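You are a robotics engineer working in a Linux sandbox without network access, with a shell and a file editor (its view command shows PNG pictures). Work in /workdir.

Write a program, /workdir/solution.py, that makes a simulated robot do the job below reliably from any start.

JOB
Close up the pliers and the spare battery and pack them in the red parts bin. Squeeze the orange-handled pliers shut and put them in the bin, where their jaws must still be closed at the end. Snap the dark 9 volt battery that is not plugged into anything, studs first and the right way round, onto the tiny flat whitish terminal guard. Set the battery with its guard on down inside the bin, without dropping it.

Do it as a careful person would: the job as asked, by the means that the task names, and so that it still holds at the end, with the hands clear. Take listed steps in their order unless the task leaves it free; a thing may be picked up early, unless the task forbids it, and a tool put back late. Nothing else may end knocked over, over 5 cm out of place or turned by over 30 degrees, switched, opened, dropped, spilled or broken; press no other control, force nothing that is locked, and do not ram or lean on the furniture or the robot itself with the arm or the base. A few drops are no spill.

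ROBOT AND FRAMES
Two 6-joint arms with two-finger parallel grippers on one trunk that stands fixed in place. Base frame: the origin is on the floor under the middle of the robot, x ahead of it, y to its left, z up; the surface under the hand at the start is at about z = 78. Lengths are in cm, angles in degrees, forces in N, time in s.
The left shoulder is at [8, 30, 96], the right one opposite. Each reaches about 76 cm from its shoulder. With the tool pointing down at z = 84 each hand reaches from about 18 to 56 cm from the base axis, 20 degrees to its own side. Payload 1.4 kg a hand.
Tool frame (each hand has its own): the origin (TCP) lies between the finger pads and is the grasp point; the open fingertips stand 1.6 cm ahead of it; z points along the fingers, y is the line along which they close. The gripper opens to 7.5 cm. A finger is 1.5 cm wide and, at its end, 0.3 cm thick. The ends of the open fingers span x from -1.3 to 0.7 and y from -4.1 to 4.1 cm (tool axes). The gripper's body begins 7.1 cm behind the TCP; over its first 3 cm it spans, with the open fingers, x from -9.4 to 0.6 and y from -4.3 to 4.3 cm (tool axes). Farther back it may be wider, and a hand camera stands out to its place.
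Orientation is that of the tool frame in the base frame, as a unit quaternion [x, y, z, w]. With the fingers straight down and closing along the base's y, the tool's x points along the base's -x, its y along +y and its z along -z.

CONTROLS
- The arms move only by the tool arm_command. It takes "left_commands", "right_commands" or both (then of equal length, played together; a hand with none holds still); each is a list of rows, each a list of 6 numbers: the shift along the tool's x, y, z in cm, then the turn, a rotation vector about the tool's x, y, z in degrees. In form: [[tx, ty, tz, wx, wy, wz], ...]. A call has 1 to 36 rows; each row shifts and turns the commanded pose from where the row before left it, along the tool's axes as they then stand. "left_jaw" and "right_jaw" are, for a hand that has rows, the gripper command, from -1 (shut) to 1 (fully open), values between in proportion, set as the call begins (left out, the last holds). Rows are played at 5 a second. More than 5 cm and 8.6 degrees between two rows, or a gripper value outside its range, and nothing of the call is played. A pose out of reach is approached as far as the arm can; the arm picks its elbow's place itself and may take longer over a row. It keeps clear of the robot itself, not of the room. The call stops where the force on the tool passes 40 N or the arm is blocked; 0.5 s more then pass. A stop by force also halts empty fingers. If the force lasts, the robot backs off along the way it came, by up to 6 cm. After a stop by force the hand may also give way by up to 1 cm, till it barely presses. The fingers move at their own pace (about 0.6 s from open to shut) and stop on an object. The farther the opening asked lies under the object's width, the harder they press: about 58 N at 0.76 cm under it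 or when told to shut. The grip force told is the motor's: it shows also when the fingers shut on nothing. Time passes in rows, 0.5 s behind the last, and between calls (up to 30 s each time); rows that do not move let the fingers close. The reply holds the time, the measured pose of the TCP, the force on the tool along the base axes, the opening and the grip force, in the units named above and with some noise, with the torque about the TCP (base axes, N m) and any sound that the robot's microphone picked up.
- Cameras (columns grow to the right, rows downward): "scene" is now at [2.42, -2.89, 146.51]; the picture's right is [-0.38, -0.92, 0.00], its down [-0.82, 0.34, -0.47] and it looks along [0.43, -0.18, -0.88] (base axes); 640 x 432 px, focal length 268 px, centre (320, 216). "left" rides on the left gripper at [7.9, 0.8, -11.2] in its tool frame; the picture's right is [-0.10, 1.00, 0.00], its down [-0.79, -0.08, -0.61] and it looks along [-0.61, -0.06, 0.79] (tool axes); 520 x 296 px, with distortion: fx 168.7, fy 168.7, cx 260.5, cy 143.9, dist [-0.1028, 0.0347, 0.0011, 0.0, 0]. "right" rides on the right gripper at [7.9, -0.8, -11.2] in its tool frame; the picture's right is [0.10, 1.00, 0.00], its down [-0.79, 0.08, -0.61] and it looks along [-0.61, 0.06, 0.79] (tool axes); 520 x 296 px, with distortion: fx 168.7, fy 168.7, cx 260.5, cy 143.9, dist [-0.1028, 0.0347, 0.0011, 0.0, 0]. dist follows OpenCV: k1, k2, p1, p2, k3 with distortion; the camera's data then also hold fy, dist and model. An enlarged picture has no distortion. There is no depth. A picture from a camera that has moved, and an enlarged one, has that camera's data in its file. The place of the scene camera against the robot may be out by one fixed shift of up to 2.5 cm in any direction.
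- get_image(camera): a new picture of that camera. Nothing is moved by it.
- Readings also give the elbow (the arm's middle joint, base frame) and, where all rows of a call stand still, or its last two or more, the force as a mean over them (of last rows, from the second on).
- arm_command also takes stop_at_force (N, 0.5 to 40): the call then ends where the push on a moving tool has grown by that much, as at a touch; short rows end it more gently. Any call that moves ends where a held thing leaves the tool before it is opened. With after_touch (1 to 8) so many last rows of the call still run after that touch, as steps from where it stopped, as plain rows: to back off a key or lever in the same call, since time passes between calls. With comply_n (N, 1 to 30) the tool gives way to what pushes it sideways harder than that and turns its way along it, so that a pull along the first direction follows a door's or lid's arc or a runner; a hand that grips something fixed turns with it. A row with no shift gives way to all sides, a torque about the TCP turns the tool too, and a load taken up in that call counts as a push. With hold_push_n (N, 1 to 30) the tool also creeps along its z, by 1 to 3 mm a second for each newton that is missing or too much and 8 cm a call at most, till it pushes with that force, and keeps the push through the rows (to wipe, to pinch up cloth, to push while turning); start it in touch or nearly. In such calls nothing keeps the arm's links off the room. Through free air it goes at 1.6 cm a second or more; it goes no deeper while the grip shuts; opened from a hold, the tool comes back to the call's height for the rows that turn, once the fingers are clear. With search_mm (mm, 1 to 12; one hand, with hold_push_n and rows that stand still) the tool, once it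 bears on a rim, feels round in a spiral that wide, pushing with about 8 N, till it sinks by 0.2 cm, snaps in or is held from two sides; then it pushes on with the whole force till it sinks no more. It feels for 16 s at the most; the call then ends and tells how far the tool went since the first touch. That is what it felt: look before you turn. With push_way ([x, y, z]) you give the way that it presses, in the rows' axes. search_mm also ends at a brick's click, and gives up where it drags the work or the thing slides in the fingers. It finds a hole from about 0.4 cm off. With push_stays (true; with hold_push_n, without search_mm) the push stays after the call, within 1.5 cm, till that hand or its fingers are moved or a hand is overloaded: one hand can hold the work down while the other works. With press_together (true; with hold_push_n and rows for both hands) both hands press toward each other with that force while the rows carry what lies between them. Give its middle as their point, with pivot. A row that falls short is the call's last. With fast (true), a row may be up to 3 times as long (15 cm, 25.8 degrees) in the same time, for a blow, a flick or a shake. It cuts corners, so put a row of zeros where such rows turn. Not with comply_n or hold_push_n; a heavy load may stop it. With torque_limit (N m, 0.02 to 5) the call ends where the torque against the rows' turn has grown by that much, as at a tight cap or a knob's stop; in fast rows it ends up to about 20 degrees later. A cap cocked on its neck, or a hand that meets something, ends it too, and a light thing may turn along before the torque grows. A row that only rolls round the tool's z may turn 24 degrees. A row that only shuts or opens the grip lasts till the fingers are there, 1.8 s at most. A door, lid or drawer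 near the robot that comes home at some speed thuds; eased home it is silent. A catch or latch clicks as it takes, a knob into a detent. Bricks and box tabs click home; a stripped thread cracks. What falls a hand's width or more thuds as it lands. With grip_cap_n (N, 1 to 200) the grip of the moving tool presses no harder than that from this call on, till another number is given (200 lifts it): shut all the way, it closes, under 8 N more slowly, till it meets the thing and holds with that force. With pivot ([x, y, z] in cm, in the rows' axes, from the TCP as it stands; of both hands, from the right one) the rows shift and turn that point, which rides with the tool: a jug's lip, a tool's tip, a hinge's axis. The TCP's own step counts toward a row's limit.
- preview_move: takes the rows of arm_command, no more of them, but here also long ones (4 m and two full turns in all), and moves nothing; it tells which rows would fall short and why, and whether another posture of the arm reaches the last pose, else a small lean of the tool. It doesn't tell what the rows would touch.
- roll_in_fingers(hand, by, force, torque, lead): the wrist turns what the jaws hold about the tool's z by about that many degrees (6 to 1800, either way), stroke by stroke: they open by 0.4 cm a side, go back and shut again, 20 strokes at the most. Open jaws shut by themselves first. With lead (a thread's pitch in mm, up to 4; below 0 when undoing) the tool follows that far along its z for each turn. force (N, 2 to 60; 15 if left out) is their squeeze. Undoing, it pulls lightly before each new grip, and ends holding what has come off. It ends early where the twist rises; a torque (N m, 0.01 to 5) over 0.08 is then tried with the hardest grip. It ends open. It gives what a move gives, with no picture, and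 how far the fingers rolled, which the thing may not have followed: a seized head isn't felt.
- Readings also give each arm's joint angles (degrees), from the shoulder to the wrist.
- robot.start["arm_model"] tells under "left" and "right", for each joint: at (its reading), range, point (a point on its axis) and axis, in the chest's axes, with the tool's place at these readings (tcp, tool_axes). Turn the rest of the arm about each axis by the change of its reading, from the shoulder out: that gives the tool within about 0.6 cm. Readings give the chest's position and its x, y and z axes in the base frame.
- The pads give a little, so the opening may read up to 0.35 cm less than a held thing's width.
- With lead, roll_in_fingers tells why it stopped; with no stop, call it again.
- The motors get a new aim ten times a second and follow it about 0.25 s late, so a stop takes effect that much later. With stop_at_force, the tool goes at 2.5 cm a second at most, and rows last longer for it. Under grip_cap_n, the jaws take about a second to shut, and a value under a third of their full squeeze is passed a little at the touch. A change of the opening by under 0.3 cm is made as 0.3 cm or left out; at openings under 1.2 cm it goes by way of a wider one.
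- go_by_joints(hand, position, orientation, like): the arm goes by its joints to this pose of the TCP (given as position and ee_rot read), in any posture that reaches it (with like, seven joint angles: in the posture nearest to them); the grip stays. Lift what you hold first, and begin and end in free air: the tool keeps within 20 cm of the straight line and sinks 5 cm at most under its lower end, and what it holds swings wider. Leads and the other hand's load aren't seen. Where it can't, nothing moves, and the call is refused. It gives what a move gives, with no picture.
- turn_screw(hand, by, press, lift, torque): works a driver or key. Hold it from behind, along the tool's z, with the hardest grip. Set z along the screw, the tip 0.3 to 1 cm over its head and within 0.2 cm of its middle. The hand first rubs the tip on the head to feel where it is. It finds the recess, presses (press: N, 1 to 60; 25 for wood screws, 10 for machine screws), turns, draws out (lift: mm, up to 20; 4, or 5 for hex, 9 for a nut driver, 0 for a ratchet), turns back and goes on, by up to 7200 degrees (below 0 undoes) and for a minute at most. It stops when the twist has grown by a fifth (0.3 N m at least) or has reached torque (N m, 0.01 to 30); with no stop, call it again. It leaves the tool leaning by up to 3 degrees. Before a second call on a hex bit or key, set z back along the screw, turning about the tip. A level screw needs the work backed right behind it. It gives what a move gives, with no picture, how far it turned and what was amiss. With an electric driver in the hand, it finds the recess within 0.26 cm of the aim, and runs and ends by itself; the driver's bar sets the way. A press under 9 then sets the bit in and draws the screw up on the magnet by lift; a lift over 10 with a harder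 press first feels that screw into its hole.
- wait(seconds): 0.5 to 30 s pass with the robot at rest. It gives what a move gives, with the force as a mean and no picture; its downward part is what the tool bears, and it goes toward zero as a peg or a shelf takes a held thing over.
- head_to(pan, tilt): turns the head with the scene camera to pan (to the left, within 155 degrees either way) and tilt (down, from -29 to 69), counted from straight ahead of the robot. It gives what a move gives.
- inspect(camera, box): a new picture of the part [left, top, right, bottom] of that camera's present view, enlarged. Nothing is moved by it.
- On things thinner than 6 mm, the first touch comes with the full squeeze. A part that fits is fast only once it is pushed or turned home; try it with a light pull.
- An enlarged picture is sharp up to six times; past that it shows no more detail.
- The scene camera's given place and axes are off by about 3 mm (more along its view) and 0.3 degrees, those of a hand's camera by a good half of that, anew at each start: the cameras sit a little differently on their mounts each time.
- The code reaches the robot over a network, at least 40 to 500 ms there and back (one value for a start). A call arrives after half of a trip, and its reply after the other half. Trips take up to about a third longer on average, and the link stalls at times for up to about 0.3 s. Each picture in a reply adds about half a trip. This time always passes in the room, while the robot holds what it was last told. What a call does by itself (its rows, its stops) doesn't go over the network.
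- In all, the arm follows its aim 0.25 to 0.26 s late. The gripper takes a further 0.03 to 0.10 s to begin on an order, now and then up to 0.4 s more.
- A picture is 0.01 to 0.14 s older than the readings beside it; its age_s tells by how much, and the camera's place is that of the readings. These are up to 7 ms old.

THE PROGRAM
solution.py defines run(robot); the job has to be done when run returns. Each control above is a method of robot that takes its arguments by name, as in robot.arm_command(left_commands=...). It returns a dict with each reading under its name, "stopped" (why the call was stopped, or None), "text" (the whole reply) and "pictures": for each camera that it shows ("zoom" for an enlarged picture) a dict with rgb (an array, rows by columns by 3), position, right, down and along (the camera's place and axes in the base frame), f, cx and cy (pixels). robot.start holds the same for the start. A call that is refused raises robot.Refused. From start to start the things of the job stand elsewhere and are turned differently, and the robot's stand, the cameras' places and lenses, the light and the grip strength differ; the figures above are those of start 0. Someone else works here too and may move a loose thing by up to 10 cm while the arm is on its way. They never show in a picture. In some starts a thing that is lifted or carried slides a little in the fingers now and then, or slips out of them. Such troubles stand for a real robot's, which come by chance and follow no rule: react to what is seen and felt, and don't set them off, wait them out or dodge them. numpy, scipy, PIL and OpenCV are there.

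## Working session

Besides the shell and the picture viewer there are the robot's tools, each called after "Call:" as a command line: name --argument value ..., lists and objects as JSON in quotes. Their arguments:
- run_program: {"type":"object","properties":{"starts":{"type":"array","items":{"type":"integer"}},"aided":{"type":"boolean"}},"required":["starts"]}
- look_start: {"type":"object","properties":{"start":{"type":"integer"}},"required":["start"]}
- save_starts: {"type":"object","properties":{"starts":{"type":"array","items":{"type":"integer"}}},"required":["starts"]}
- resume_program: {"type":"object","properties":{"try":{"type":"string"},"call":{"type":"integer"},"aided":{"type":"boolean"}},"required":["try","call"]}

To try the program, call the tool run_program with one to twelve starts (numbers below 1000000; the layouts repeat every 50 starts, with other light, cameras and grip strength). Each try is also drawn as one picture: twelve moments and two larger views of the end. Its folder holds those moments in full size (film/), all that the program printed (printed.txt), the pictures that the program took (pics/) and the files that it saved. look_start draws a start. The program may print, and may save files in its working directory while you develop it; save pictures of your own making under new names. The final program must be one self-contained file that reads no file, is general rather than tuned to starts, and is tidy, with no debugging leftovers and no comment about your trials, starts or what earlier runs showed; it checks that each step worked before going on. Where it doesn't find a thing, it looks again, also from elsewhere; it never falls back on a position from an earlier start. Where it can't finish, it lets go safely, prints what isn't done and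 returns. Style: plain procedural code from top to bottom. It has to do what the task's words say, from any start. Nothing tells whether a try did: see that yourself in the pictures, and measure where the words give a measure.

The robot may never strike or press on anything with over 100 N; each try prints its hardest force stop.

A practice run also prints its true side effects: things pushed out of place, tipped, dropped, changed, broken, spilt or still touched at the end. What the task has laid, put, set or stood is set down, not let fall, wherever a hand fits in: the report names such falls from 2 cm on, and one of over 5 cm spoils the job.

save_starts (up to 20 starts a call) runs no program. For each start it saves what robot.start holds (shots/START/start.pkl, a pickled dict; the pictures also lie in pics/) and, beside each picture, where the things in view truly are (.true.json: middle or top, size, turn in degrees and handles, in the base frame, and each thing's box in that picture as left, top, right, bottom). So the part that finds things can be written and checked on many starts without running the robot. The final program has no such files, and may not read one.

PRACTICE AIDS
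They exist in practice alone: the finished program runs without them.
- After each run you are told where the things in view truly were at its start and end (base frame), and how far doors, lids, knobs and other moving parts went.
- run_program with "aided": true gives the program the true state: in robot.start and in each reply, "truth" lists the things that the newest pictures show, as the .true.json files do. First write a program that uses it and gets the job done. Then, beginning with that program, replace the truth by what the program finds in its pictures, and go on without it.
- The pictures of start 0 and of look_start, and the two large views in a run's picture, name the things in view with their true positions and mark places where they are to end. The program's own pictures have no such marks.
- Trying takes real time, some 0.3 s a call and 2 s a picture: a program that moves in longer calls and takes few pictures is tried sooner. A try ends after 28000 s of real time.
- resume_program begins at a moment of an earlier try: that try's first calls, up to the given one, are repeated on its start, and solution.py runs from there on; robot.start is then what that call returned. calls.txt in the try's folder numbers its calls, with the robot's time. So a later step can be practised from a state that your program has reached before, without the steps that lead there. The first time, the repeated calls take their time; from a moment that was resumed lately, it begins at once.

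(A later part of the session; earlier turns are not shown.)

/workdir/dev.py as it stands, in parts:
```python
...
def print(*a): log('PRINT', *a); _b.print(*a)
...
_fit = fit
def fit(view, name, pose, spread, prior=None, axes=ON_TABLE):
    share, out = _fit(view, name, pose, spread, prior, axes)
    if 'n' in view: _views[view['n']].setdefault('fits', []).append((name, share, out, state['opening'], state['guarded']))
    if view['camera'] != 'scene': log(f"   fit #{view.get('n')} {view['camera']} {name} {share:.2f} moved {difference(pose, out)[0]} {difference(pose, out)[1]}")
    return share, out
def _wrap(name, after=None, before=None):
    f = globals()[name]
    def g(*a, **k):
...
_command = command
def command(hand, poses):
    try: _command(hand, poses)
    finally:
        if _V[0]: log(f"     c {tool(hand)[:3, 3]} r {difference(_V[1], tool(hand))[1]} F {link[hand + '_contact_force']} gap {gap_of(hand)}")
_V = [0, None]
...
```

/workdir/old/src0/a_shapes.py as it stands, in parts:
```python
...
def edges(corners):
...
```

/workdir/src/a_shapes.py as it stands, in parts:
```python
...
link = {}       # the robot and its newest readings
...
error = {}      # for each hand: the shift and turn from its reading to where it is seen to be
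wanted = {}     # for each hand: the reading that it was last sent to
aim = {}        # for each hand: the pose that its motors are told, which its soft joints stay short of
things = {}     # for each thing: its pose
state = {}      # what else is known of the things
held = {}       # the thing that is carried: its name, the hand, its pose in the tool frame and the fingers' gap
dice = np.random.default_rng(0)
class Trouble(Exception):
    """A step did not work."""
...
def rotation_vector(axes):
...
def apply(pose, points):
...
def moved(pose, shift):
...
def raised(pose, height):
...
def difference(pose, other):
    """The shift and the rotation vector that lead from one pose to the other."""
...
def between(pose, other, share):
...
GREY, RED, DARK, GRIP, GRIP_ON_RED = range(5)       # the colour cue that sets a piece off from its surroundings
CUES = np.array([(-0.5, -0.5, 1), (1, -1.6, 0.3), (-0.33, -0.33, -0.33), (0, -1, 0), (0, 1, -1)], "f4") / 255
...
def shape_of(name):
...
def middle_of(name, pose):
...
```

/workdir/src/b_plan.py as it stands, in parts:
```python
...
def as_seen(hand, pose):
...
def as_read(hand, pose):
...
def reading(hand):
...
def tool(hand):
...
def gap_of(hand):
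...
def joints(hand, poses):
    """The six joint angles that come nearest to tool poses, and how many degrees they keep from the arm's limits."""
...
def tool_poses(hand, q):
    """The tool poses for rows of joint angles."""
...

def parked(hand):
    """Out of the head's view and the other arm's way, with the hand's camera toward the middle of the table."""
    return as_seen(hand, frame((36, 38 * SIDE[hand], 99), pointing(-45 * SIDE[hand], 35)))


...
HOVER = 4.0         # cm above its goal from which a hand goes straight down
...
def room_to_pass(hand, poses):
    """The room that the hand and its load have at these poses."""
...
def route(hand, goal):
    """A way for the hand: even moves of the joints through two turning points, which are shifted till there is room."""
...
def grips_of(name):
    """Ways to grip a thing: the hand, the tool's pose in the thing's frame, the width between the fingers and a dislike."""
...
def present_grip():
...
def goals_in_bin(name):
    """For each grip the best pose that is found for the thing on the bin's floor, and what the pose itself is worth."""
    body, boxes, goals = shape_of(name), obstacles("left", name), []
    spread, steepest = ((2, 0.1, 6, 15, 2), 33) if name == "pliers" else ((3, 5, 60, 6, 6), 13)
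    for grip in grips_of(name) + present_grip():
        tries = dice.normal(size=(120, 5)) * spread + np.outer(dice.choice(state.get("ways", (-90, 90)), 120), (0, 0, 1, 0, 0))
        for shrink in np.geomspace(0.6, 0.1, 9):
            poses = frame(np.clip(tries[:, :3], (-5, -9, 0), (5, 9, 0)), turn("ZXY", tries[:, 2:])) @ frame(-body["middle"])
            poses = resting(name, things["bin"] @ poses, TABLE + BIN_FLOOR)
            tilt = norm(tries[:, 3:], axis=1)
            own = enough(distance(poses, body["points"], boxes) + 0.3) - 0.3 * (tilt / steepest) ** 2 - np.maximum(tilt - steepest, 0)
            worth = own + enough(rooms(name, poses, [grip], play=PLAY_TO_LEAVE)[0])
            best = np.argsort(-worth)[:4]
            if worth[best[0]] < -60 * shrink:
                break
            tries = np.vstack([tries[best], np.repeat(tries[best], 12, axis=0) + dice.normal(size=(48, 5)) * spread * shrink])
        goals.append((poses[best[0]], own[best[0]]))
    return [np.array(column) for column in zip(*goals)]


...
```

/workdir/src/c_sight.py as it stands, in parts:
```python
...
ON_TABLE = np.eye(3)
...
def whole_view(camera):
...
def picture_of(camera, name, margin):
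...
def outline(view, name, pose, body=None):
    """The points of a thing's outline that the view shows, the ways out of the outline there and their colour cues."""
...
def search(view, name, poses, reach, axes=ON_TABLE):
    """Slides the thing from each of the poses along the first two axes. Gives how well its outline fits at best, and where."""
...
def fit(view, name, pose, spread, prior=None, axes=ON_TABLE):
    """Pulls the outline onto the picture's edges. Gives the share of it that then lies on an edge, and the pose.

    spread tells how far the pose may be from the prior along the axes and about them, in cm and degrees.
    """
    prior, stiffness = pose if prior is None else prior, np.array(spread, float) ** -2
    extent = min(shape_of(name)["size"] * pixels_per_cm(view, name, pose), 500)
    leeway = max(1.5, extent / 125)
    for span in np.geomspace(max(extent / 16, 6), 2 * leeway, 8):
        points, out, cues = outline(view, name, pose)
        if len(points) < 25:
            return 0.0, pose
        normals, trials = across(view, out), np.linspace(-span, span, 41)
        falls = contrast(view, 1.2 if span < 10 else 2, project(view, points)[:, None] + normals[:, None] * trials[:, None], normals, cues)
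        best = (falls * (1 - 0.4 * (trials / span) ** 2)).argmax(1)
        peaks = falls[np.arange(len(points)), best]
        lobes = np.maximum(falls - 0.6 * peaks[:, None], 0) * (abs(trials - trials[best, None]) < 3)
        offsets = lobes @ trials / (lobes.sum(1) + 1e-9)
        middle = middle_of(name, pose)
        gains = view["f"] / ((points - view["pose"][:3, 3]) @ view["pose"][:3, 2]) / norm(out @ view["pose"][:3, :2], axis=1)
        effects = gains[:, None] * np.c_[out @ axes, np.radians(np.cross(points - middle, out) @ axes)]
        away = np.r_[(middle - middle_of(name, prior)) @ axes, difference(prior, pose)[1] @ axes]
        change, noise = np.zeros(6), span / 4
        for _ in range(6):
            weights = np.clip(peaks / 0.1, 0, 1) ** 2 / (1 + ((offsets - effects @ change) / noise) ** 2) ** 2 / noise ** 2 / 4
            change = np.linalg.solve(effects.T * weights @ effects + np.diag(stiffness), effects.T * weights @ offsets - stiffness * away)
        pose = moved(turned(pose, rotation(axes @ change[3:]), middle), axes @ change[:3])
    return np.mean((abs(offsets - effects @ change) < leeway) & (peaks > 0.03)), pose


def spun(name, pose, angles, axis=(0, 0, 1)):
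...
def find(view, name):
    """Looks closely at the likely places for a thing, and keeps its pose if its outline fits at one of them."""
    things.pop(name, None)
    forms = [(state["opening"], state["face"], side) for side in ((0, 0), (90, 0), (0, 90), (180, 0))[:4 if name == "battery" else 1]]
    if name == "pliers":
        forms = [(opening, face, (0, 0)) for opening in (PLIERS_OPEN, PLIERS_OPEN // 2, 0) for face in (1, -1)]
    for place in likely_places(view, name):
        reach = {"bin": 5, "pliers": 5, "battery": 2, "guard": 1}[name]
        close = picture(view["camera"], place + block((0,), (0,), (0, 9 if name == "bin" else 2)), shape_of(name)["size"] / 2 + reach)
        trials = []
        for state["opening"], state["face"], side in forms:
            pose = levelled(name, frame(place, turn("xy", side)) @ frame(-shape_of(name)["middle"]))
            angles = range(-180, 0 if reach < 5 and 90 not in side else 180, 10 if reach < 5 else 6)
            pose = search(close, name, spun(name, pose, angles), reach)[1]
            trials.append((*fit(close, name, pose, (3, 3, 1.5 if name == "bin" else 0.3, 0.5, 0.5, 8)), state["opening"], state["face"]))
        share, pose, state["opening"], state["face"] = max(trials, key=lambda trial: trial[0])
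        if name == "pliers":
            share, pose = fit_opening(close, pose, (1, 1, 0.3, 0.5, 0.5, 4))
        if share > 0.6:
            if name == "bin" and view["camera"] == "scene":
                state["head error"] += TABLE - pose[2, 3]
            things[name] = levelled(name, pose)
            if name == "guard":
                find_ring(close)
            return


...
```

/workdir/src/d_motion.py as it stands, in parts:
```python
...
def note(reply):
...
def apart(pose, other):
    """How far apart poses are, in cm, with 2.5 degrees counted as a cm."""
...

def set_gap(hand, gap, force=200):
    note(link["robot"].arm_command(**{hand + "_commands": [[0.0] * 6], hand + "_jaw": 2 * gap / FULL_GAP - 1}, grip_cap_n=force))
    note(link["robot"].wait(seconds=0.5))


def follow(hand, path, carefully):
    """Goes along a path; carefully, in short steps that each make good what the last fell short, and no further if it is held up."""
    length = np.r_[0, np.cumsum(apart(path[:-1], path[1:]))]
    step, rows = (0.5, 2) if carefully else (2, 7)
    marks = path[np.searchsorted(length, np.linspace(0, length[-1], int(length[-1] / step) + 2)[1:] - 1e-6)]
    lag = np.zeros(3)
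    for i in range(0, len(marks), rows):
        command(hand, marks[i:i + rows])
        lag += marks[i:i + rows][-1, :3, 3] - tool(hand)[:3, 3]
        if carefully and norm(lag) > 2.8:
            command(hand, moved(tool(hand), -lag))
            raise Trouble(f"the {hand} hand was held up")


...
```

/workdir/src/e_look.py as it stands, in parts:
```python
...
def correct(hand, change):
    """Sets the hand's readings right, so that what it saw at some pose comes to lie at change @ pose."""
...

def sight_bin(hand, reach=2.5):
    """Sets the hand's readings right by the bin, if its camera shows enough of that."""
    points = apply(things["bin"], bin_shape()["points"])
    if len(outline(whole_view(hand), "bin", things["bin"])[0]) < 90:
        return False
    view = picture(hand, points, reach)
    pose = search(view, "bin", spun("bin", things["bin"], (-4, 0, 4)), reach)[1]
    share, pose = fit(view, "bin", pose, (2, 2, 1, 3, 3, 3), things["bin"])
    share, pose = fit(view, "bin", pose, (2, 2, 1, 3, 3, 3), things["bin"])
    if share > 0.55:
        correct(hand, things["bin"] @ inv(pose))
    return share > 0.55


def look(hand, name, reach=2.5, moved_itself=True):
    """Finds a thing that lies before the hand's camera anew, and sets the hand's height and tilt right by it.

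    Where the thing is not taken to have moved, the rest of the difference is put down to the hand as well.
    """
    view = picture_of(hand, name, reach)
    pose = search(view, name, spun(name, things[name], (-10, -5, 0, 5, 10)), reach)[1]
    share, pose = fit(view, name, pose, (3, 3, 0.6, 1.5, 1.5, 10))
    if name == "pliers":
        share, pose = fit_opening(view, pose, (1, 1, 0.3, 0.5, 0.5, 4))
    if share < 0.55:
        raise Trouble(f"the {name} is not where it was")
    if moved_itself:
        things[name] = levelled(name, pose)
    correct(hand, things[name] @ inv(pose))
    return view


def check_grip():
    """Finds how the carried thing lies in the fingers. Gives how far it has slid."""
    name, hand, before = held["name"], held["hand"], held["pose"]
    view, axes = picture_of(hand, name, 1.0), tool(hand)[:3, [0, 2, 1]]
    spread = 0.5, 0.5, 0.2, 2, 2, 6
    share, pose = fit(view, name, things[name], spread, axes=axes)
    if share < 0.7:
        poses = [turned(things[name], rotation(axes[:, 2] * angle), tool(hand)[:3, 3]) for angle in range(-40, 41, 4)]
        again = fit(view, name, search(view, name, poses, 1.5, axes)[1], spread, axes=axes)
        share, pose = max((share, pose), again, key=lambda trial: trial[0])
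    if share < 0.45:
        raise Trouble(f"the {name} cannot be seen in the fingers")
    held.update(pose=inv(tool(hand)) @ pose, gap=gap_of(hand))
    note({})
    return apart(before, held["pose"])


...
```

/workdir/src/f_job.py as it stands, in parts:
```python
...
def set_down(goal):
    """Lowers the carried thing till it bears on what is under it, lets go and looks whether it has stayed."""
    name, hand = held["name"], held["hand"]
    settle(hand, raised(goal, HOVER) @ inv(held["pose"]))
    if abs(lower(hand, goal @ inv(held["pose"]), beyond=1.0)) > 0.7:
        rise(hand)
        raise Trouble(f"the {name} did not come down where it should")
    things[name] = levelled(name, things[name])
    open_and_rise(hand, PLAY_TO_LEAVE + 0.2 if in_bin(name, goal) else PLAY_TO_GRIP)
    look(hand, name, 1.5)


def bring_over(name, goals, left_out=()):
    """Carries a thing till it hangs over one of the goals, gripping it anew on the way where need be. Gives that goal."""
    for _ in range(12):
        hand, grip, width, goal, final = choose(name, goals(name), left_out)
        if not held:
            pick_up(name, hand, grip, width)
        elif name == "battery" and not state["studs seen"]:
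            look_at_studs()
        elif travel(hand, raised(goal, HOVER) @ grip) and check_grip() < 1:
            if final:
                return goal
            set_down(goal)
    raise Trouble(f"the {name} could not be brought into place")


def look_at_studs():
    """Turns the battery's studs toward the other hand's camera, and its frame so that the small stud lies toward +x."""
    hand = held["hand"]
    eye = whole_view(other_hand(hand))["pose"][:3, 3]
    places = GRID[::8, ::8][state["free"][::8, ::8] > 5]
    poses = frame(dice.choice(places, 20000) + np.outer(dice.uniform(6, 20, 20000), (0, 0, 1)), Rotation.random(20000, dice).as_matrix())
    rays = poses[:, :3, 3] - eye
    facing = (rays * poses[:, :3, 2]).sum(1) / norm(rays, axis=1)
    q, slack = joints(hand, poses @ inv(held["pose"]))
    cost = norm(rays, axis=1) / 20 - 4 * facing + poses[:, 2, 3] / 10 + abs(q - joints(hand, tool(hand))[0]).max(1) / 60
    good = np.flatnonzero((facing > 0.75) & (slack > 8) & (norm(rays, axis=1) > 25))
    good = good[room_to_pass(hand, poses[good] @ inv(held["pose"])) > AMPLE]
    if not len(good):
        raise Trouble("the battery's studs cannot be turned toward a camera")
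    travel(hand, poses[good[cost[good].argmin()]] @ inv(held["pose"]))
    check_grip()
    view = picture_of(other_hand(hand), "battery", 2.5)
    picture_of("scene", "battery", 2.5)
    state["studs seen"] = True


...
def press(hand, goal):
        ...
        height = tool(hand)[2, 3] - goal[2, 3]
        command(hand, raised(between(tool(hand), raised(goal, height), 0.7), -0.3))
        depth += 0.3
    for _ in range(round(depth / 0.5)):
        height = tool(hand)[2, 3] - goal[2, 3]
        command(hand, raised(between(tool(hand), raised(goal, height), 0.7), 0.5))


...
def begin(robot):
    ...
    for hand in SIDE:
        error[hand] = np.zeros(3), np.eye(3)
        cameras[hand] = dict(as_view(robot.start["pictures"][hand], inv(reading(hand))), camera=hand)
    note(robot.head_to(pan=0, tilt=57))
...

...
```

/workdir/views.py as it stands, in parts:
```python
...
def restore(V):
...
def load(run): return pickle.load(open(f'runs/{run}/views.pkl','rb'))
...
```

```bash
cd /workdir && python3 - <<'EOF'
def sub(f,a,b,n=1):
    s=open(f).read(); assert s.count(a)>=1,(f,a); s=s.replace(a,b) if n==0 else s.replace(a,b,n); open(f,'w').write(s)
A,B,C,D,E,F=['src/'+x for x in ('a_shapes.py','b_plan.py','c_sight.py','d_motion.py','e_look.py','f_job.py')]
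sub(B,'''    """For each grip the best pose that is found for the thing on the bin's floor, and what the pose itself is worth."""
''','''    """For each grip the best pose that is found for the thing on the bin's floor, and what the pose itself is worth.

    The pliers point toward the arm that will bring the battery, since there is room for that beside their jaws.
    """
''')
sub(B,'''    for grip in grips_of(name) + present_grip():
        tries = dice.normal(size=(120, 5)) * spread + np.outer(dice.choice(state.get("ways", (-90, 90)), 120), (0, 0, 1, 0, 0))
''','''    ways = (np.sign(things["bin"][0, 0] * (things["bin"][1, 3] - 6)) * 90,) if name == "pliers" else (-90, 90)
    for grip in grips_of(name) + present_grip():
        tries = dice.normal(size=(120, 5)) * spread + np.outer(dice.choice(ways, 120), (0, 0, 1, 0, 0))
''')
# fit about a point
sub(C,'''def fit(view, name, pose, spread, prior=None, axes=ON_TABLE):
    """Pulls the outline onto the picture's edges. Gives the share of it that then lies on an edge, and the pose.

    spread tells how far the pose may be from the prior along the axes and about them, in cm and degrees.
    """
    prior, stiffness = pose if prior is None else prior, np.array(spread, float) ** -2
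''','''def fit(view, name, pose, spread, prior=None, axes=ON_TABLE, about=None):
    """Pulls the outline onto the picture's edges. Gives the share of it that then lies on an edge, and the pose.

    spread tells how far the pose may be from the prior along the axes and round them (about a point), in cm and degrees.
    """
    prior, stiffness = pose if prior is None else prior, np.array(spread, float) ** -2
    about = middle_of(name, prior) if about is None else about
''')
sub(C,'        middle = middle_of(name, pose)\n','        middle = apply(pose @ inv(prior), about)\n')
sub(C,'(middle - middle_of(name, prior)) @ axes','(middle - about) @ axes')
s=open(D).read()
i=s.index('def command');j=s.index('def set_gap')
s=s[:i]+'''def setting_out(hand):
    """Where the hand is, leaving out that part of its lag which only large turns of the joints would make good."""
    def lag(poses):
        return np.concatenate(difference(as_seen(hand, wanted[hand]), poses), -1) * (1, 1, 1, 0.25, 0.25, 0.25)

    q = joints(hand, as_seen(hand, wanted[hand]))[0]
    effects = lag(tool_poses(hand, q + np.eye(6))) - lag(tool_poses(hand, q))
    return as_read(hand, tool_poses(hand, q + np.linalg.solve(effects @ effects.T + 0.007 * np.eye(6), effects @ lag(tool(hand))))[0])


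def strain(hand):
    return aim[hand][:3, 3] - reading(hand)[:3, 3]


def command(hand, poses):
    """Moves the hand's aim by the steps from where the hand is through the poses."""
    way = [setting_out(hand)]
    for pose in as_read(hand, tool_poses(hand, joints(hand, poses)[0])):
        count = int(apart(way[-1], pose) / 3) + 1
        way += list(between(way[-1], pose, np.arange(1, count + 1) / count))
    steps = inv(way[:-1]) @ way[1:]
    note(link["robot"].arm_command(**{hand + "_commands": np.c_[steps[:, :3, 3], rotation_vector(steps[:, :3, :3])].tolist()}))
    aim[hand], wanted[hand] = (reading(hand),) * 2 if link["stopped"] else (aim[hand] @ inv(way[0]) @ way[-1], way[-1])
    if held.get("hand") == hand and gap_of(hand) < held["gap"] - 1:
        name = held["name"]
        held.clear()
        raise Trouble(f"the {name} slipped out of the fingers")
    if link["stopped"]:
        raise Trouble(link["stopped"])


'''+s[j:]
i=s.index('def follow');j=s.index('def park')
s=s[:i]+'''def follow(hand, path, carefully, watch=False):
    """Goes along a path, watching the bin if told so; carefully, in short steps and no further if the hand is held up."""
    length = np.r_[0, np.cumsum(apart(path[:-1], path[1:]))]
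    step, rows = (0.6, 2) if carefully else (2, 7)
    marks = path[np.searchsorted(length, np.linspace(0, length[-1], int(length[-1] / step) + 2)[1:] - 1e-6)]
    before = strain(hand)
    for count, first in enumerate(range(0, len(marks), rows)):
        command(hand, marks[first:first + rows])
        if carefully and norm(strain(hand) - before) > 3:
            command(hand, moved(tool(hand), before - strain(hand)))
            raise Trouble(f"the {hand} hand was held up")
        if watch and (count % 3 == 2 or not carefully):
            sight_bin(hand, 1.0 if carefully else 2.5)


def settle(hand, goal, tolerance=0.15):
    for _ in range(4):
        if apart(tool(hand), goal) > tolerance:
            command(hand, goal)


def rise(hand, height=HOVER):
    follow(hand, raised(tool(hand), np.linspace(0, height, 50)), carefully=True)


def lower(hand, goal, beyond=0.0):
    """Goes straight down to the goal, or so far beyond it, unless the hand meets something. Gives the least height over the goal."""
    free, limit = strain(hand)[2], 2.0
    while (height := tool(hand)[2, 3] - goal[2, 3]) > 0.07 - beyond:
        step = min(0.6 if height > 1.5 else 0.3, height + beyond)
        command(hand, raised(goal, height - step))
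        if height - (tool(hand)[2, 3] - goal[2, 3]) > max(0.5 * step, 0.08):
            free, limit = strain(hand)[2], 0.8
        elif free - strain(hand)[2] > limit:
            height = tool(hand)[2, 3] - goal[2, 3]
            command(hand, raised(goal, height + 0.7 * (free - strain(hand)[2])))
            break
    return height


def travel(hand, goal):
    """Takes the hand to the goal. Before a tight last stretch it looks anew; it gives up there if its load has slid."""
    for last_stretch in (False, True):
        path, least = route(hand, goal)
        room = room_to_pass(hand, path[::10])
        if least < min(room[0], 0) - 0.5:
            raise Trouble(f"the {hand} hand has no free way")
        roomy = np.flatnonzero(room > 2) * 10
        start, end = (len(path), len(path)) if last_stretch or not len(roomy) else (roomy[0], roomy[-1] + 1)
        if start > 0:
            follow(hand, path[:start + 1], carefully=True, watch=start == len(path))
        if end > start + 1:
            follow(hand, path[start:end], carefully=False, watch=end < len(path))
        if end == len(path):
            break
        if held.get("hand") == hand and check_grip() > 0.5:
            return False
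    settle(hand, goal, 0.4)
    return True


'''+s[j:]
open(D,'w').write(s)
s=open(E).read()
i=s.index('def sight_bin');j=s.index('def look')
s=s[:i]+'''def sight_bin(hand, reach=2.5):
    """Sets the hand's readings right by the bin, if its camera shows enough of that. reach tells how far off they may be."""
    known = things["bin"]
    if len(outline(whole_view(hand), "bin", known)[0]) < 30 + 20 * min(reach, 3):
        return False
    view = picture_of(hand, "bin", reach)
    pose = search(view, "bin", spun("bin", known, np.arange(-2, 3) * reach * 0.6), reach)[1] if reach > 1 else known
    for _ in range(2):
        share, pose = fit(view, "bin", pose, reach * np.array((0.3, 0.3, 0.2, 0.6, 0.6, 0.6)), known, about=tool(hand)[:3, 3])
    if share > 0.6:
        correct(hand, known @ inv(pose))
    return share > 0.6


'''+s[j:]
s=s.replace('(3, 3, 0.6, 1.5, 1.5, 10)','(3, 3, 0.6, 0.2, 0.2, 10)').replace('(1, 1, 0.3, 0.5, 0.5, 4)','(1, 1, 0.3, 0.1, 0.1, 4)')
s=s.replace('''    share, pose = fit(view, name, things[name], spread, axes=axes)
''','''    share, pose = fit(view, name, things[name], spread, axes=axes, about=tool(hand)[:3, 3])
''')
s=s.replace('''        again = fit(view, name, search(view, name, poses, 1.5, axes)[1], spread, axes=axes)
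        share, pose = max((share, pose), again, key=lambda trial: trial[0])
''','''        again = fit(view, name, search(view, name, poses, 1.5, axes)[1], spread, axes=axes, about=tool(hand)[:3, 3])
        if again[0] > share + 0.15:
            share, pose = again
''')
open(E,'w').write(s)
sub(F,'beyond=1.0)) > 0.7:','beyond=1.2)) > 1.15:')
sub(F,'''        command(hand, raised(between(tool(hand), raised(goal, height), 0.7), -0.3))''','''        command(hand, raised(goal, height - 0.3))''')
sub(F,'''        command(hand, raised(between(tool(hand), raised(goal, height), 0.7), 0.5))''','''        command(hand, raised(goal, height + 0.5))''')
sub(F,'        error[hand] = np.zeros(3), np.eye(3)\n','        error[hand], aim[hand], wanted[hand] = (np.zeros(3), np.eye(3)), reading(hand), reading(hand)\n')
sub('dev.py','''def fit(view, name, pose, spread, prior=None, axes=ON_TABLE):
    share, out = _fit(view, name, pose, spread, prior, axes)''','''def fit(view, name, pose, spread, prior=None, axes=ON_TABLE, about=None):
    share, out = _fit(view, name, pose, spread, prior, axes, about)''')
sub('dev.py','''F {link[hand + '_contact_force']} gap {gap_of(hand)}")''','''F {link[hand + '_contact_force']} gap {gap_of(hand)} strain {strain(hand)} el {link[hand + '_joint angles'][3]}")''')
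EOF
./build.sh && cat > t14.py <<'EOF'
from views import *
np.set_printoptions(precision=2)
for run in ('014_start0','014_start7'):
  for i,V in enumerate(load(run)):
    if V['held'] and V['tag']!='scene' and V.get('fits') and V['fits'][0][0]=='pliers':
        v=restore(V);h=held['hand'];ax=tool(h)[:3,[0,2,1]]
        out=[]
        for cue in ((0,1,0),(0,1,-1),(0.5,0.5,-1),(0.3,1,-1.3)):
            CUES[GRIP_ON_RED]=np.array(cue)/255;w=dict(v)
            sh,X=fit(w,'pliers',things['pliers'],(0.5,0.5,0.2,2,2,6),axes=ax,about=tool(h)[:3,3])
            out.append(f"{sh:.2f} {apart(things['pliers'],X):.2f}")
        print(run,i,out)
EOF
python3 t14.py
```

```text
014_start0 15 ['0.99 2.09', '0.99 2.09', '0.99 2.09', '0.99 2.09']
014_start0 16 ['0.59 0.31', '0.77 0.15', '0.74 0.23', '0.81 0.23']
014_start0 17 ['0.65 0.23', '0.83 0.39', '0.82 0.33', '0.82 0.37']
014_start0 25 ['0.58 0.17', '0.74 0.21', '0.80 0.30', '0.83 0.29']
014_start0 26 ['0.69 1.17', '0.75 2.36', '0.78 2.87', '0.81 2.86']
014_start0 27 ['0.51 0.75', '0.68 1.70', '0.65 1.82', '0.69 1.81']
014_start0 28 ['0.59 0.20', '0.77 0.81', '0.81 1.17', '0.81 1.17']
014_start0 29 ['0.68 1.06', '0.83 0.84', '0.83 1.05', '0.83 0.96']
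014_start0 30 ['0.62 0.24', '0.86 0.24', '0.82 0.31', '0.82 0.36']
014_start0 31 ['0.71 0.83', '0.77 2.40', '0.77 2.68', '0.77 2.67']
014_start7 15 ['0.94 1.33', '0.94 1.33', '0.94 1.33', '0.94 1.33']
014_start7 17 ['0.89 0.08', '0.92 0.22', '0.91 0.35', '0.93 0.35']
014_start7 18 ['0.76 0.25', '0.79 0.75', '0.81 0.85', '0.80 0.84']
014_start7 27 ['0.82 0.31', '0.83 0.54', '0.81 0.50', '0.84 0.50']
014_start7 28 ['0.72 0.11', '0.82 0.64', '0.82 0.83', '0.82 0.82']
```

```bash
cd /workdir && python3 - <<'EOF'
def sub(f,a,b,n=1):
    s=open(f).read(); assert s.count(a)>=1,(f,a); s=s.replace(a,b) if n==0 else s.replace(a,b,n); open(f,'w').write(s)
A,B,C,D,E,F=['src/'+x for x in ('a_shapes.py','b_plan.py','c_sight.py','d_motion.py','e_look.py','f_job.py')]
sub(E,'    return apart(before, held["pose"])\n','    return norm(apply(held["pose"], shape_of(name)["points"]) - apply(before, shape_of(name)["points"]), axis=1).max()\n')
sub(D,'check_grip() > 0.5','check_grip() > 0.6')
sub(F,'check_grip() < 1:','check_grip() < 0.8:')
sub(F,'    picture_of("scene", "battery", 2.5)\n','')
EOF
./build.sh && python3 -c "import solution"
```

```text
(no output)
```

Call:
run_program --starts '[0,7,1,12,14,22]' --aided true

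```text
start 0: the program ran to its end; ended at 336 s after 292 calls; force stops 0; side effects: battery guard/cap is still touched; picture: runs/016_start0/film.png
truly, at the start (base frame, cm): pliers handle middle [27.3, -20.6, 78.9], turned to 30.0 degrees (shut 0.0, open 30.0); orange combination pliers middle [32.5, -18.9, 78.9], turned -66.0 degrees; battery terminal guard middle [35.0, 15.4, 78.3], turned 137.0 degrees; spare 9 volt battery middle [48.0, 20.0, 80.3], turned -90.0 degrees; short red wire middle [54.5, -26.6, 78.2], turned -116.0 degrees; cream surface socket middle [64.9, 30.8, 80.0], turned -84.0 degrees; red parts bin middle [50.0, -7.0, 84.2], turned 0.0 degrees; light blue cable middle [67.6, -35.9, 78.8]; white cable middle [70.4, -40.0, 79.2]; clear-handled screwdriver middle [68.4, -5.5, 78.8], turned 17.0 degrees; white switch third rocker middle [65.0, 4.2, 80.4], turned to 7.0 degrees (shut -7.0, open 7.0); tall blue housing middle [56.5, 63.5, 81.2], turned -104.0 degrees; white switch second rocker middle [66.9, 4.1, 80.4], turned to 7.0 degrees (shut -7.0, open 7.0); white triple switch middle [66.9, 4.1, 79.2], turned -93.0 degrees; dark blue cable middle [75.2, -41.0, 78.3]; white switch first rocker middle [68.9, 4.0, 80.4], turned to -7.0 degrees (shut -7.0, open 7.0)
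truly, at the end (base frame, cm): pliers handle middle [49.1, -4.6, 79.3], turned to 0.0 degrees (shut 0.0, open 30.0); orange combination pliers middle [51.6, -6.5, 79.3], turned -90.0 degrees; battery terminal guard middle [35.0, 15.3, 78.3], turned 136.0 degrees; spare 9 volt battery middle [36.4, 37.3, 96.8], turned -138.0 degrees; cream surface socket middle [64.9, 30.8, 80.0], turned -84.0 degrees; tall blue housing middle [56.5, 63.5, 81.2], turned -104.0 degrees; light blue cable middle [67.6, -35.9, 78.8]; red parts bin middle [50.1, -6.3, 84.3], turned -1.0 degrees; white cable middle [70.4, -40.0, 79.2]
truly, parts that move: pliers handle turns from 0 (shut) to 30 (open) degrees: 30 at the start, -0 to 30 on the way, 0 at the end; white switch third rocker turns from -7 (shut) to 7 (open) degrees: 7 at the start, 7 to 7 on the way, 7 at the end; white switch second rocker turns from -7 (shut) to 7 (open) degrees: 7 at the start, 7 to 7 on the way, 7 at the end; white switch first rocker turns from -7 (shut) to 7 (open) degrees: -7 at the start, -7 to -7 on the way, -7 at the end
Trouble: the battery did not come down where it should.
Trouble: the battery did not come down where it should.
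Not done: the battery is not packed.

start 7: the program ran to its end; ended at 259 s after 268 calls; force stops 0; side effects: none; picture: runs/016_start7/film.png
truly, at the start (base frame, cm): pliers handle middle [33.9, -15.1, 78.9], turned to 30.0 degrees (shut 0.0, open 30.0); orange combination pliers middle [39.0, -17.2, 78.9], turned -106.0 degrees; battery terminal guard middle [44.0, 10.8, 78.3], turned -63.0 degrees; spare 9 volt battery middle [53.0, 20.0, 80.3], turned -90.0 degrees; short red wire middle [59.5, -26.6, 78.2], turned -116.0 degrees; red parts bin middle [55.0, -7.0, 84.2], turned 0.0 degrees; cream surface socket middle [69.9, 30.8, 80.0], turned -84.0 degrees; light blue cable middle [72.6, -35.9, 78.8]; white cable middle [75.4, -40.0, 79.2]; clear-handled screwdriver middle [73.4, -5.5, 78.8], turned 17.0 degrees; tall blue housing middle [61.5, 63.5, 81.2], turned -104.0 degrees; white triple switch middle [71.9, 4.1, 79.2], turned -93.0 degrees; dark blue cable middle [80.2, -41.0, 78.3]; white switch first rocker middle [73.9, 4.0, 80.4], turned to -7.0 degrees (shut -7.0, open 7.0)
truly, at the end (base frame, cm): pliers handle middle [55.5, -5.2, 79.3], turned to -0.0 degrees (shut 0.0, open 30.0); orange combination pliers middle [58.0, -7.1, 79.3], turned -89.0 degrees; battery terminal guard middle [42.1, 11.7, 78.3], turned -63.0 degrees; spare 9 volt battery middle [33.5, 7.8, 78.9], turned 151.0 degrees; cream surface socket middle [69.9, 30.8, 80.0], turned -84.0 degrees; red parts bin middle [55.0, -7.0, 84.2], turned 0.0 degrees; tall blue housing middle [61.5, 63.5, 81.2], turned -104.0 degrees; light blue cable middle [72.6, -35.9, 78.8]; white cable middle [75.4, -40.0, 79.2]
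truly, parts that move: pliers handle turns from 0 (shut) to 30 (open) degrees: 30 at the start, -0 to 30 on the way, -0 at the end; white switch first rocker turns from -7 (shut) to 7 (open) degrees: -7 at the start, -7 to -7 on the way, -7 at the end; white switch second rocker turns from -7 (shut) to 7 (open) degrees: 7 at the start, 7 to 7 on the way, 7 at the end; white switch third rocker turns from -7 (shut) to 7 (open) degrees: 7 at the start, 7 to 7 on the way, 7 at the end
Trouble: the battery is not where it was.
Trouble: no hand has room to move the battery.
Not done: the battery is not packed.

start 1: the program ran to its end; ended at 286 s after 276 calls; force stops 0; side effects: none; picture: runs/016_start1/film.png
truly, at the start (base frame, cm): pliers handle middle [31.3, -12.6, 78.9], turned to 30.0 degrees (shut 0.0, open 30.0); orange combination pliers middle [36.5, -14.1, 78.9], turned -100.0 degrees; battery terminal guard middle [41.7, 16.2, 78.3], turned 106.0 degrees; spare 9 volt battery middle [53.0, 20.0, 80.3], turned -90.0 degrees; short red wire middle [59.5, -26.6, 78.2], turned -116.0 degrees; red parts bin middle [52.6, -3.9, 84.2], turned 180.0 degrees; cream surface socket middle [69.9, 30.8, 80.0], turned -84.0 degrees; light blue cable middle [72.6, -35.9, 78.8]; white cable middle [75.4, -40.0, 79.2]; clear-handled screwdriver middle [73.4, -5.5, 78.8], turned 17.0 degrees; tall blue housing middle [61.5, 63.5, 81.2], turned -104.0 degrees; white switch second rocker middle [71.9, 4.1, 80.4], turned to 7.0 degrees (shut -7.0, open 7.0); white triple switch middle [71.9, 4.1, 79.2], turned -93.0 degrees; dark blue cable middle [80.2, -41.0, 78.3]; white switch first rocker middle [73.9, 4.0, 80.4], turned to -7.0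 degrees (shut -7.0, open 7.0)
truly, at the end (base frame, cm): pliers handle middle [52.6, -2.8, 79.3], turned to -0.0 degrees (shut 0.0, open 30.0); orange combination pliers middle [55.4, -4.2, 79.3], turned -77.0 degrees; battery terminal guard middle [41.3, 16.4, 78.3], turned 107.0 degrees; spare 9 volt battery middle [33.2, 10.8, 80.3], turned 60.0 degrees; cream surface socket middle [69.9, 30.8, 80.0], turned -84.0 degrees; tall blue housing middle [61.5, 63.5, 81.2], turned -104.0 degrees; red parts bin middle [52.6, -3.9, 84.2], turned 180.0 degrees; light blue cable middle [72.6, -35.9, 78.8]; white cable middle [75.4, -40.0, 79.2]
truly, parts that move: pliers handle turns from 0 (shut) to 30 (open) degrees: 30 at the start, -0 to 30 on the way, -0 at the end; white switch second rocker turns from -7 (shut) to 7 (open) degrees: 7 at the start, 7 to 7 on the way, 7 at the end; white switch first rocker turns from -7 (shut) to 7 (open) degrees: -7 at the start, -7 to -7 on the way, -7 at the end; white switch third rocker turns from -7 (shut) to 7 (open) degrees: 7 at the start, 7 to 7 on the way, 7 at the end
Trouble: the left hand was held up.
Trouble: the battery is not where it was.
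Not done: the battery is not packed.

start 12: the program ran to its end; ended at 266 s after 230 calls; force stops 0; side effects: battery guard/cap is still touched; picture: runs/016_start12/film.png
truly, at the start (base frame, cm): pliers handle middle [31.6, -23.2, 78.9], turned to 30.0 degrees (shut 0.0, open 30.0); orange combination pliers middle [37.0, -22.7, 78.9], turned -79.0 degrees; battery terminal guard middle [36.8, 5.4, 78.3], turned -140.0 degrees; spare 9 volt battery middle [53.0, 20.0, 80.3], turned -90.0 degrees; short red wire middle [59.5, -26.6, 78.2], turned -116.0 degrees; red parts bin middle [53.4, -11.2, 84.2], turned 178.0 degrees; cream surface socket middle [69.9, 30.8, 80.0], turned -84.0 degrees; light blue cable middle [72.6, -35.9, 78.8]; white cable middle [75.4, -40.0, 79.2]; clear-handled screwdriver middle [73.4, -5.5, 78.8], turned 17.0 degrees; tall blue housing middle [61.5, 63.5, 81.2], turned -104.0 degrees; white switch third rocker middle [70.0, 4.2, 80.4], turned to 7.0 degrees (shut -7.0, open 7.0); white switch second rocker middle [71.9, 4.1, 80.4], turned to 7.0 degrees (shut -7.0, open 7.0); white triple switch middle [71.9, 4.1, 79.2], turned -93.0 degrees; single-stripped white lead middle [71.5, -1.3, 78.2], turned -168.0 degrees; dark blue cable middle [80.2, -41.0, 78.3]
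truly, at the end (base frame, cm): pliers handle middle [55.0, -9.6, 79.3], turned to 0.0 degrees (shut 0.0, open 30.0); orange combination pliers middle [57.8, -11.1, 79.3], turned -79.0 degrees; battery terminal guard middle [36.8, 5.4, 78.3], turned -140.0 degrees; spare 9 volt battery middle [36.6, 37.0, 96.3], turned -44.0 degrees; red parts bin middle [54.0, -10.8, 84.3], turned 180.0 degrees; cream surface socket middle [69.9, 30.8, 80.0], turned -84.0 degrees; tall blue housing middle [61.5, 63.5, 81.2], turned -104.0 degrees; light blue cable middle [72.6, -35.9, 78.8]; white cable middle [75.4, -40.0, 79.2]
truly, parts that move: pliers handle turns from 0 (shut) to 30 (open) degrees: 30 at the start, -0 to 30 on the way, 0 at the end; white switch third rocker turns from -7 (shut) to 7 (open) degrees: 7 at the start, 7 to 7 on the way, 7 at the end; white switch second rocker turns from -7 (shut) to 7 (open) degrees: 7 at the start, 7 to 7 on the way, 7 at the end; white switch first rocker turns from -7 (shut) to 7 (open) degrees: -7 at the start, -7 to -7 on the way, -7 at the end
Trouble: the pliers is not where it was.
Trouble: the battery cannot be seen in the fingers.
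Not done: the guard is not on the battery; the battery is not packed.

start 14: the program ran to its end; ended at 299 s after 238 calls; force stops 0; side effects: none; picture: runs/016_start14/film.png
truly, at the start (base frame, cm): pliers handle middle [37.9, -11.8, 78.9], turned to 30.0 degrees (shut 0.0, open 30.0); orange combination pliers middle [43.2, -13.1, 78.9], turned -98.0 degrees; battery terminal guard middle [38.5, 16.9, 78.3], turned 139.0 degrees; spare 9 volt battery middle [58.0, 20.0, 80.3], turned -90.0 degrees; short red wire middle [64.5, -26.6, 78.2], turned -116.0 degrees; red parts bin middle [60.0, -7.0, 84.2], turned 0.0 degrees; cream surface socket middle [74.9, 30.8, 80.0], turned -84.0 degrees; light blue cable middle [77.6, -35.9, 78.8]; white cable middle [80.4, -40.0, 79.2]; clear-handled screwdriver middle [78.4, -5.5, 78.8], turned 17.0 degrees; tall blue housing middle [66.5, 63.5, 81.2], turned -104.0 degrees; white switch third rocker middle [75.0, 4.2, 80.4], turned to 7.0 degrees (shut -7.0, open 7.0)
truly, at the end (base frame, cm): pliers handle middle [61.1, -5.3, 79.3], turned to 0.0 degrees (shut 0.0, open 30.0); orange combination pliers middle [63.4, -7.4, 79.3], turned -93.0 degrees; battery terminal guard middle [38.5, 16.9, 78.3], turned 139.0 degrees; spare 9 volt battery middle [58.0, 20.0, 80.3], turned -90.0 degrees; red parts bin middle [60.3, -7.1, 84.2], turned 1.0 degrees; tall blue housing middle [66.5, 63.5, 81.2], turned -104.0 degrees; cream surface socket middle [74.9, 30.8, 80.0], turned -84.0 degrees
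truly, parts that move: pliers handle turns from 0 (shut) to 30 (open) degrees: 30 at the start, -0 to 30 on the way, 0 at the end; white switch third rocker turns from -7 (shut) to 7 (open) degrees: 7 at the start, 7 to 7 on the way, 7 at the end; earth terminal screw turns from 0 (shut) to 540 (open) degrees: 0 at the start, 0 to 0 on the way, 0 at the end; white switch second rocker turns from -7 (shut) to 7 (open) degrees: 7 at the start, 7 to 7 on the way, 7 at the end; white switch first rocker turns from -7 (shut) to 7 (open) degrees: -7 at the start, -7 to -7 on the way, -7 at the end
Trouble: the pliers did not come down where it should.
Trouble: the fingers did not get down beside the battery.
Not done: the guard is not on the battery; the battery is not packed.

start 22: the program ran to its end; ended at 242 s after 199 calls; force stops 0; side effects: battery guard/cap is still touched; picture: runs/016_start22/film.png
truly, at the start (base frame, cm): pliers handle middle [32.0, -14.5, 78.9], turned to 30.0 degrees (shut 0.0, open 30.0); orange combination pliers middle [37.4, -15.5, 78.9], turned -95.0 degrees; battery terminal guard middle [43.0, 4.3, 78.3], turned 51.0 degrees; spare 9 volt battery middle [53.0, 20.0, 80.3], turned -90.0 degrees; short red wire middle [59.5, -26.6, 78.2], turned -116.0 degrees; red parts bin middle [55.0, -7.0, 84.2], turned 0.0 degrees; cream surface socket middle [69.9, 30.8, 80.0], turned -84.0 degrees; light blue cable middle [72.6, -35.9, 78.8]; white cable middle [75.4, -40.0, 79.2]; clear-handled screwdriver middle [73.4, -5.5, 78.8], turned 17.0 degrees; tall blue housing middle [61.5, 63.5, 81.2], turned -104.0 degrees; white switch third rocker middle [70.0, 4.2, 80.4], turned to 7.0 degrees (shut -7.0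, open 7.0); white switch second rocker middle [71.9, 4.1, 80.4], turned to 7.0 degrees (shut -7.0, open 7.0); white triple switch middle [71.9, 4.1, 79.2], turned -93.0 degrees; dark blue cable middle [80.2, -41.0, 78.3]; white switch first rocker middle [73.9, 4.0, 80.4], turned to -7.0 degrees (shut -7.0, open 7.0)
truly, at the end (base frame, cm): pliers handle middle [53.9, -5.2, 79.3], turned to 0.0 degrees (shut 0.0, open 30.0); orange combination pliers middle [56.5, -7.1, 79.3], turned -88.0 degrees; battery terminal guard middle [43.0, 4.3, 78.3], turned 51.0 degrees; spare 9 volt battery middle [37.1, 36.3, 97.0], turned 139.0 degrees; cream surface socket middle [69.9, 30.8, 80.0], turned -84.0 degrees; tall blue housing middle [61.5, 63.5, 81.2], turned -104.0 degrees; red parts bin middle [55.0, -7.0, 84.2], turned 0.0 degrees; light blue cable middle [72.6, -35.9, 78.8]; white cable middle [75.4, -40.0, 79.2]
truly, parts that move: pliers handle turns from 0 (shut) to 30 (open) degrees: 30 at the start, -0 to 30 on the way, 0 at the end; white switch third rocker turns from -7 (shut) to 7 (open) degrees: 7 at the start, 7 to 7 on the way, 7 at the end; white switch second rocker turns from -7 (shut) to 7 (open) degrees: 7 at the start, 7 to 7 on the way, 7 at the end; white switch first rocker turns from -7 (shut) to 7 (open) degrees: -7 at the start, -7 to -7 on the way, -7 at the end
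Trouble: no hand has room to move the battery.
Trouble: no hand has room to move the battery.
Not done: the guard is not on the battery; the battery is not packed.
```

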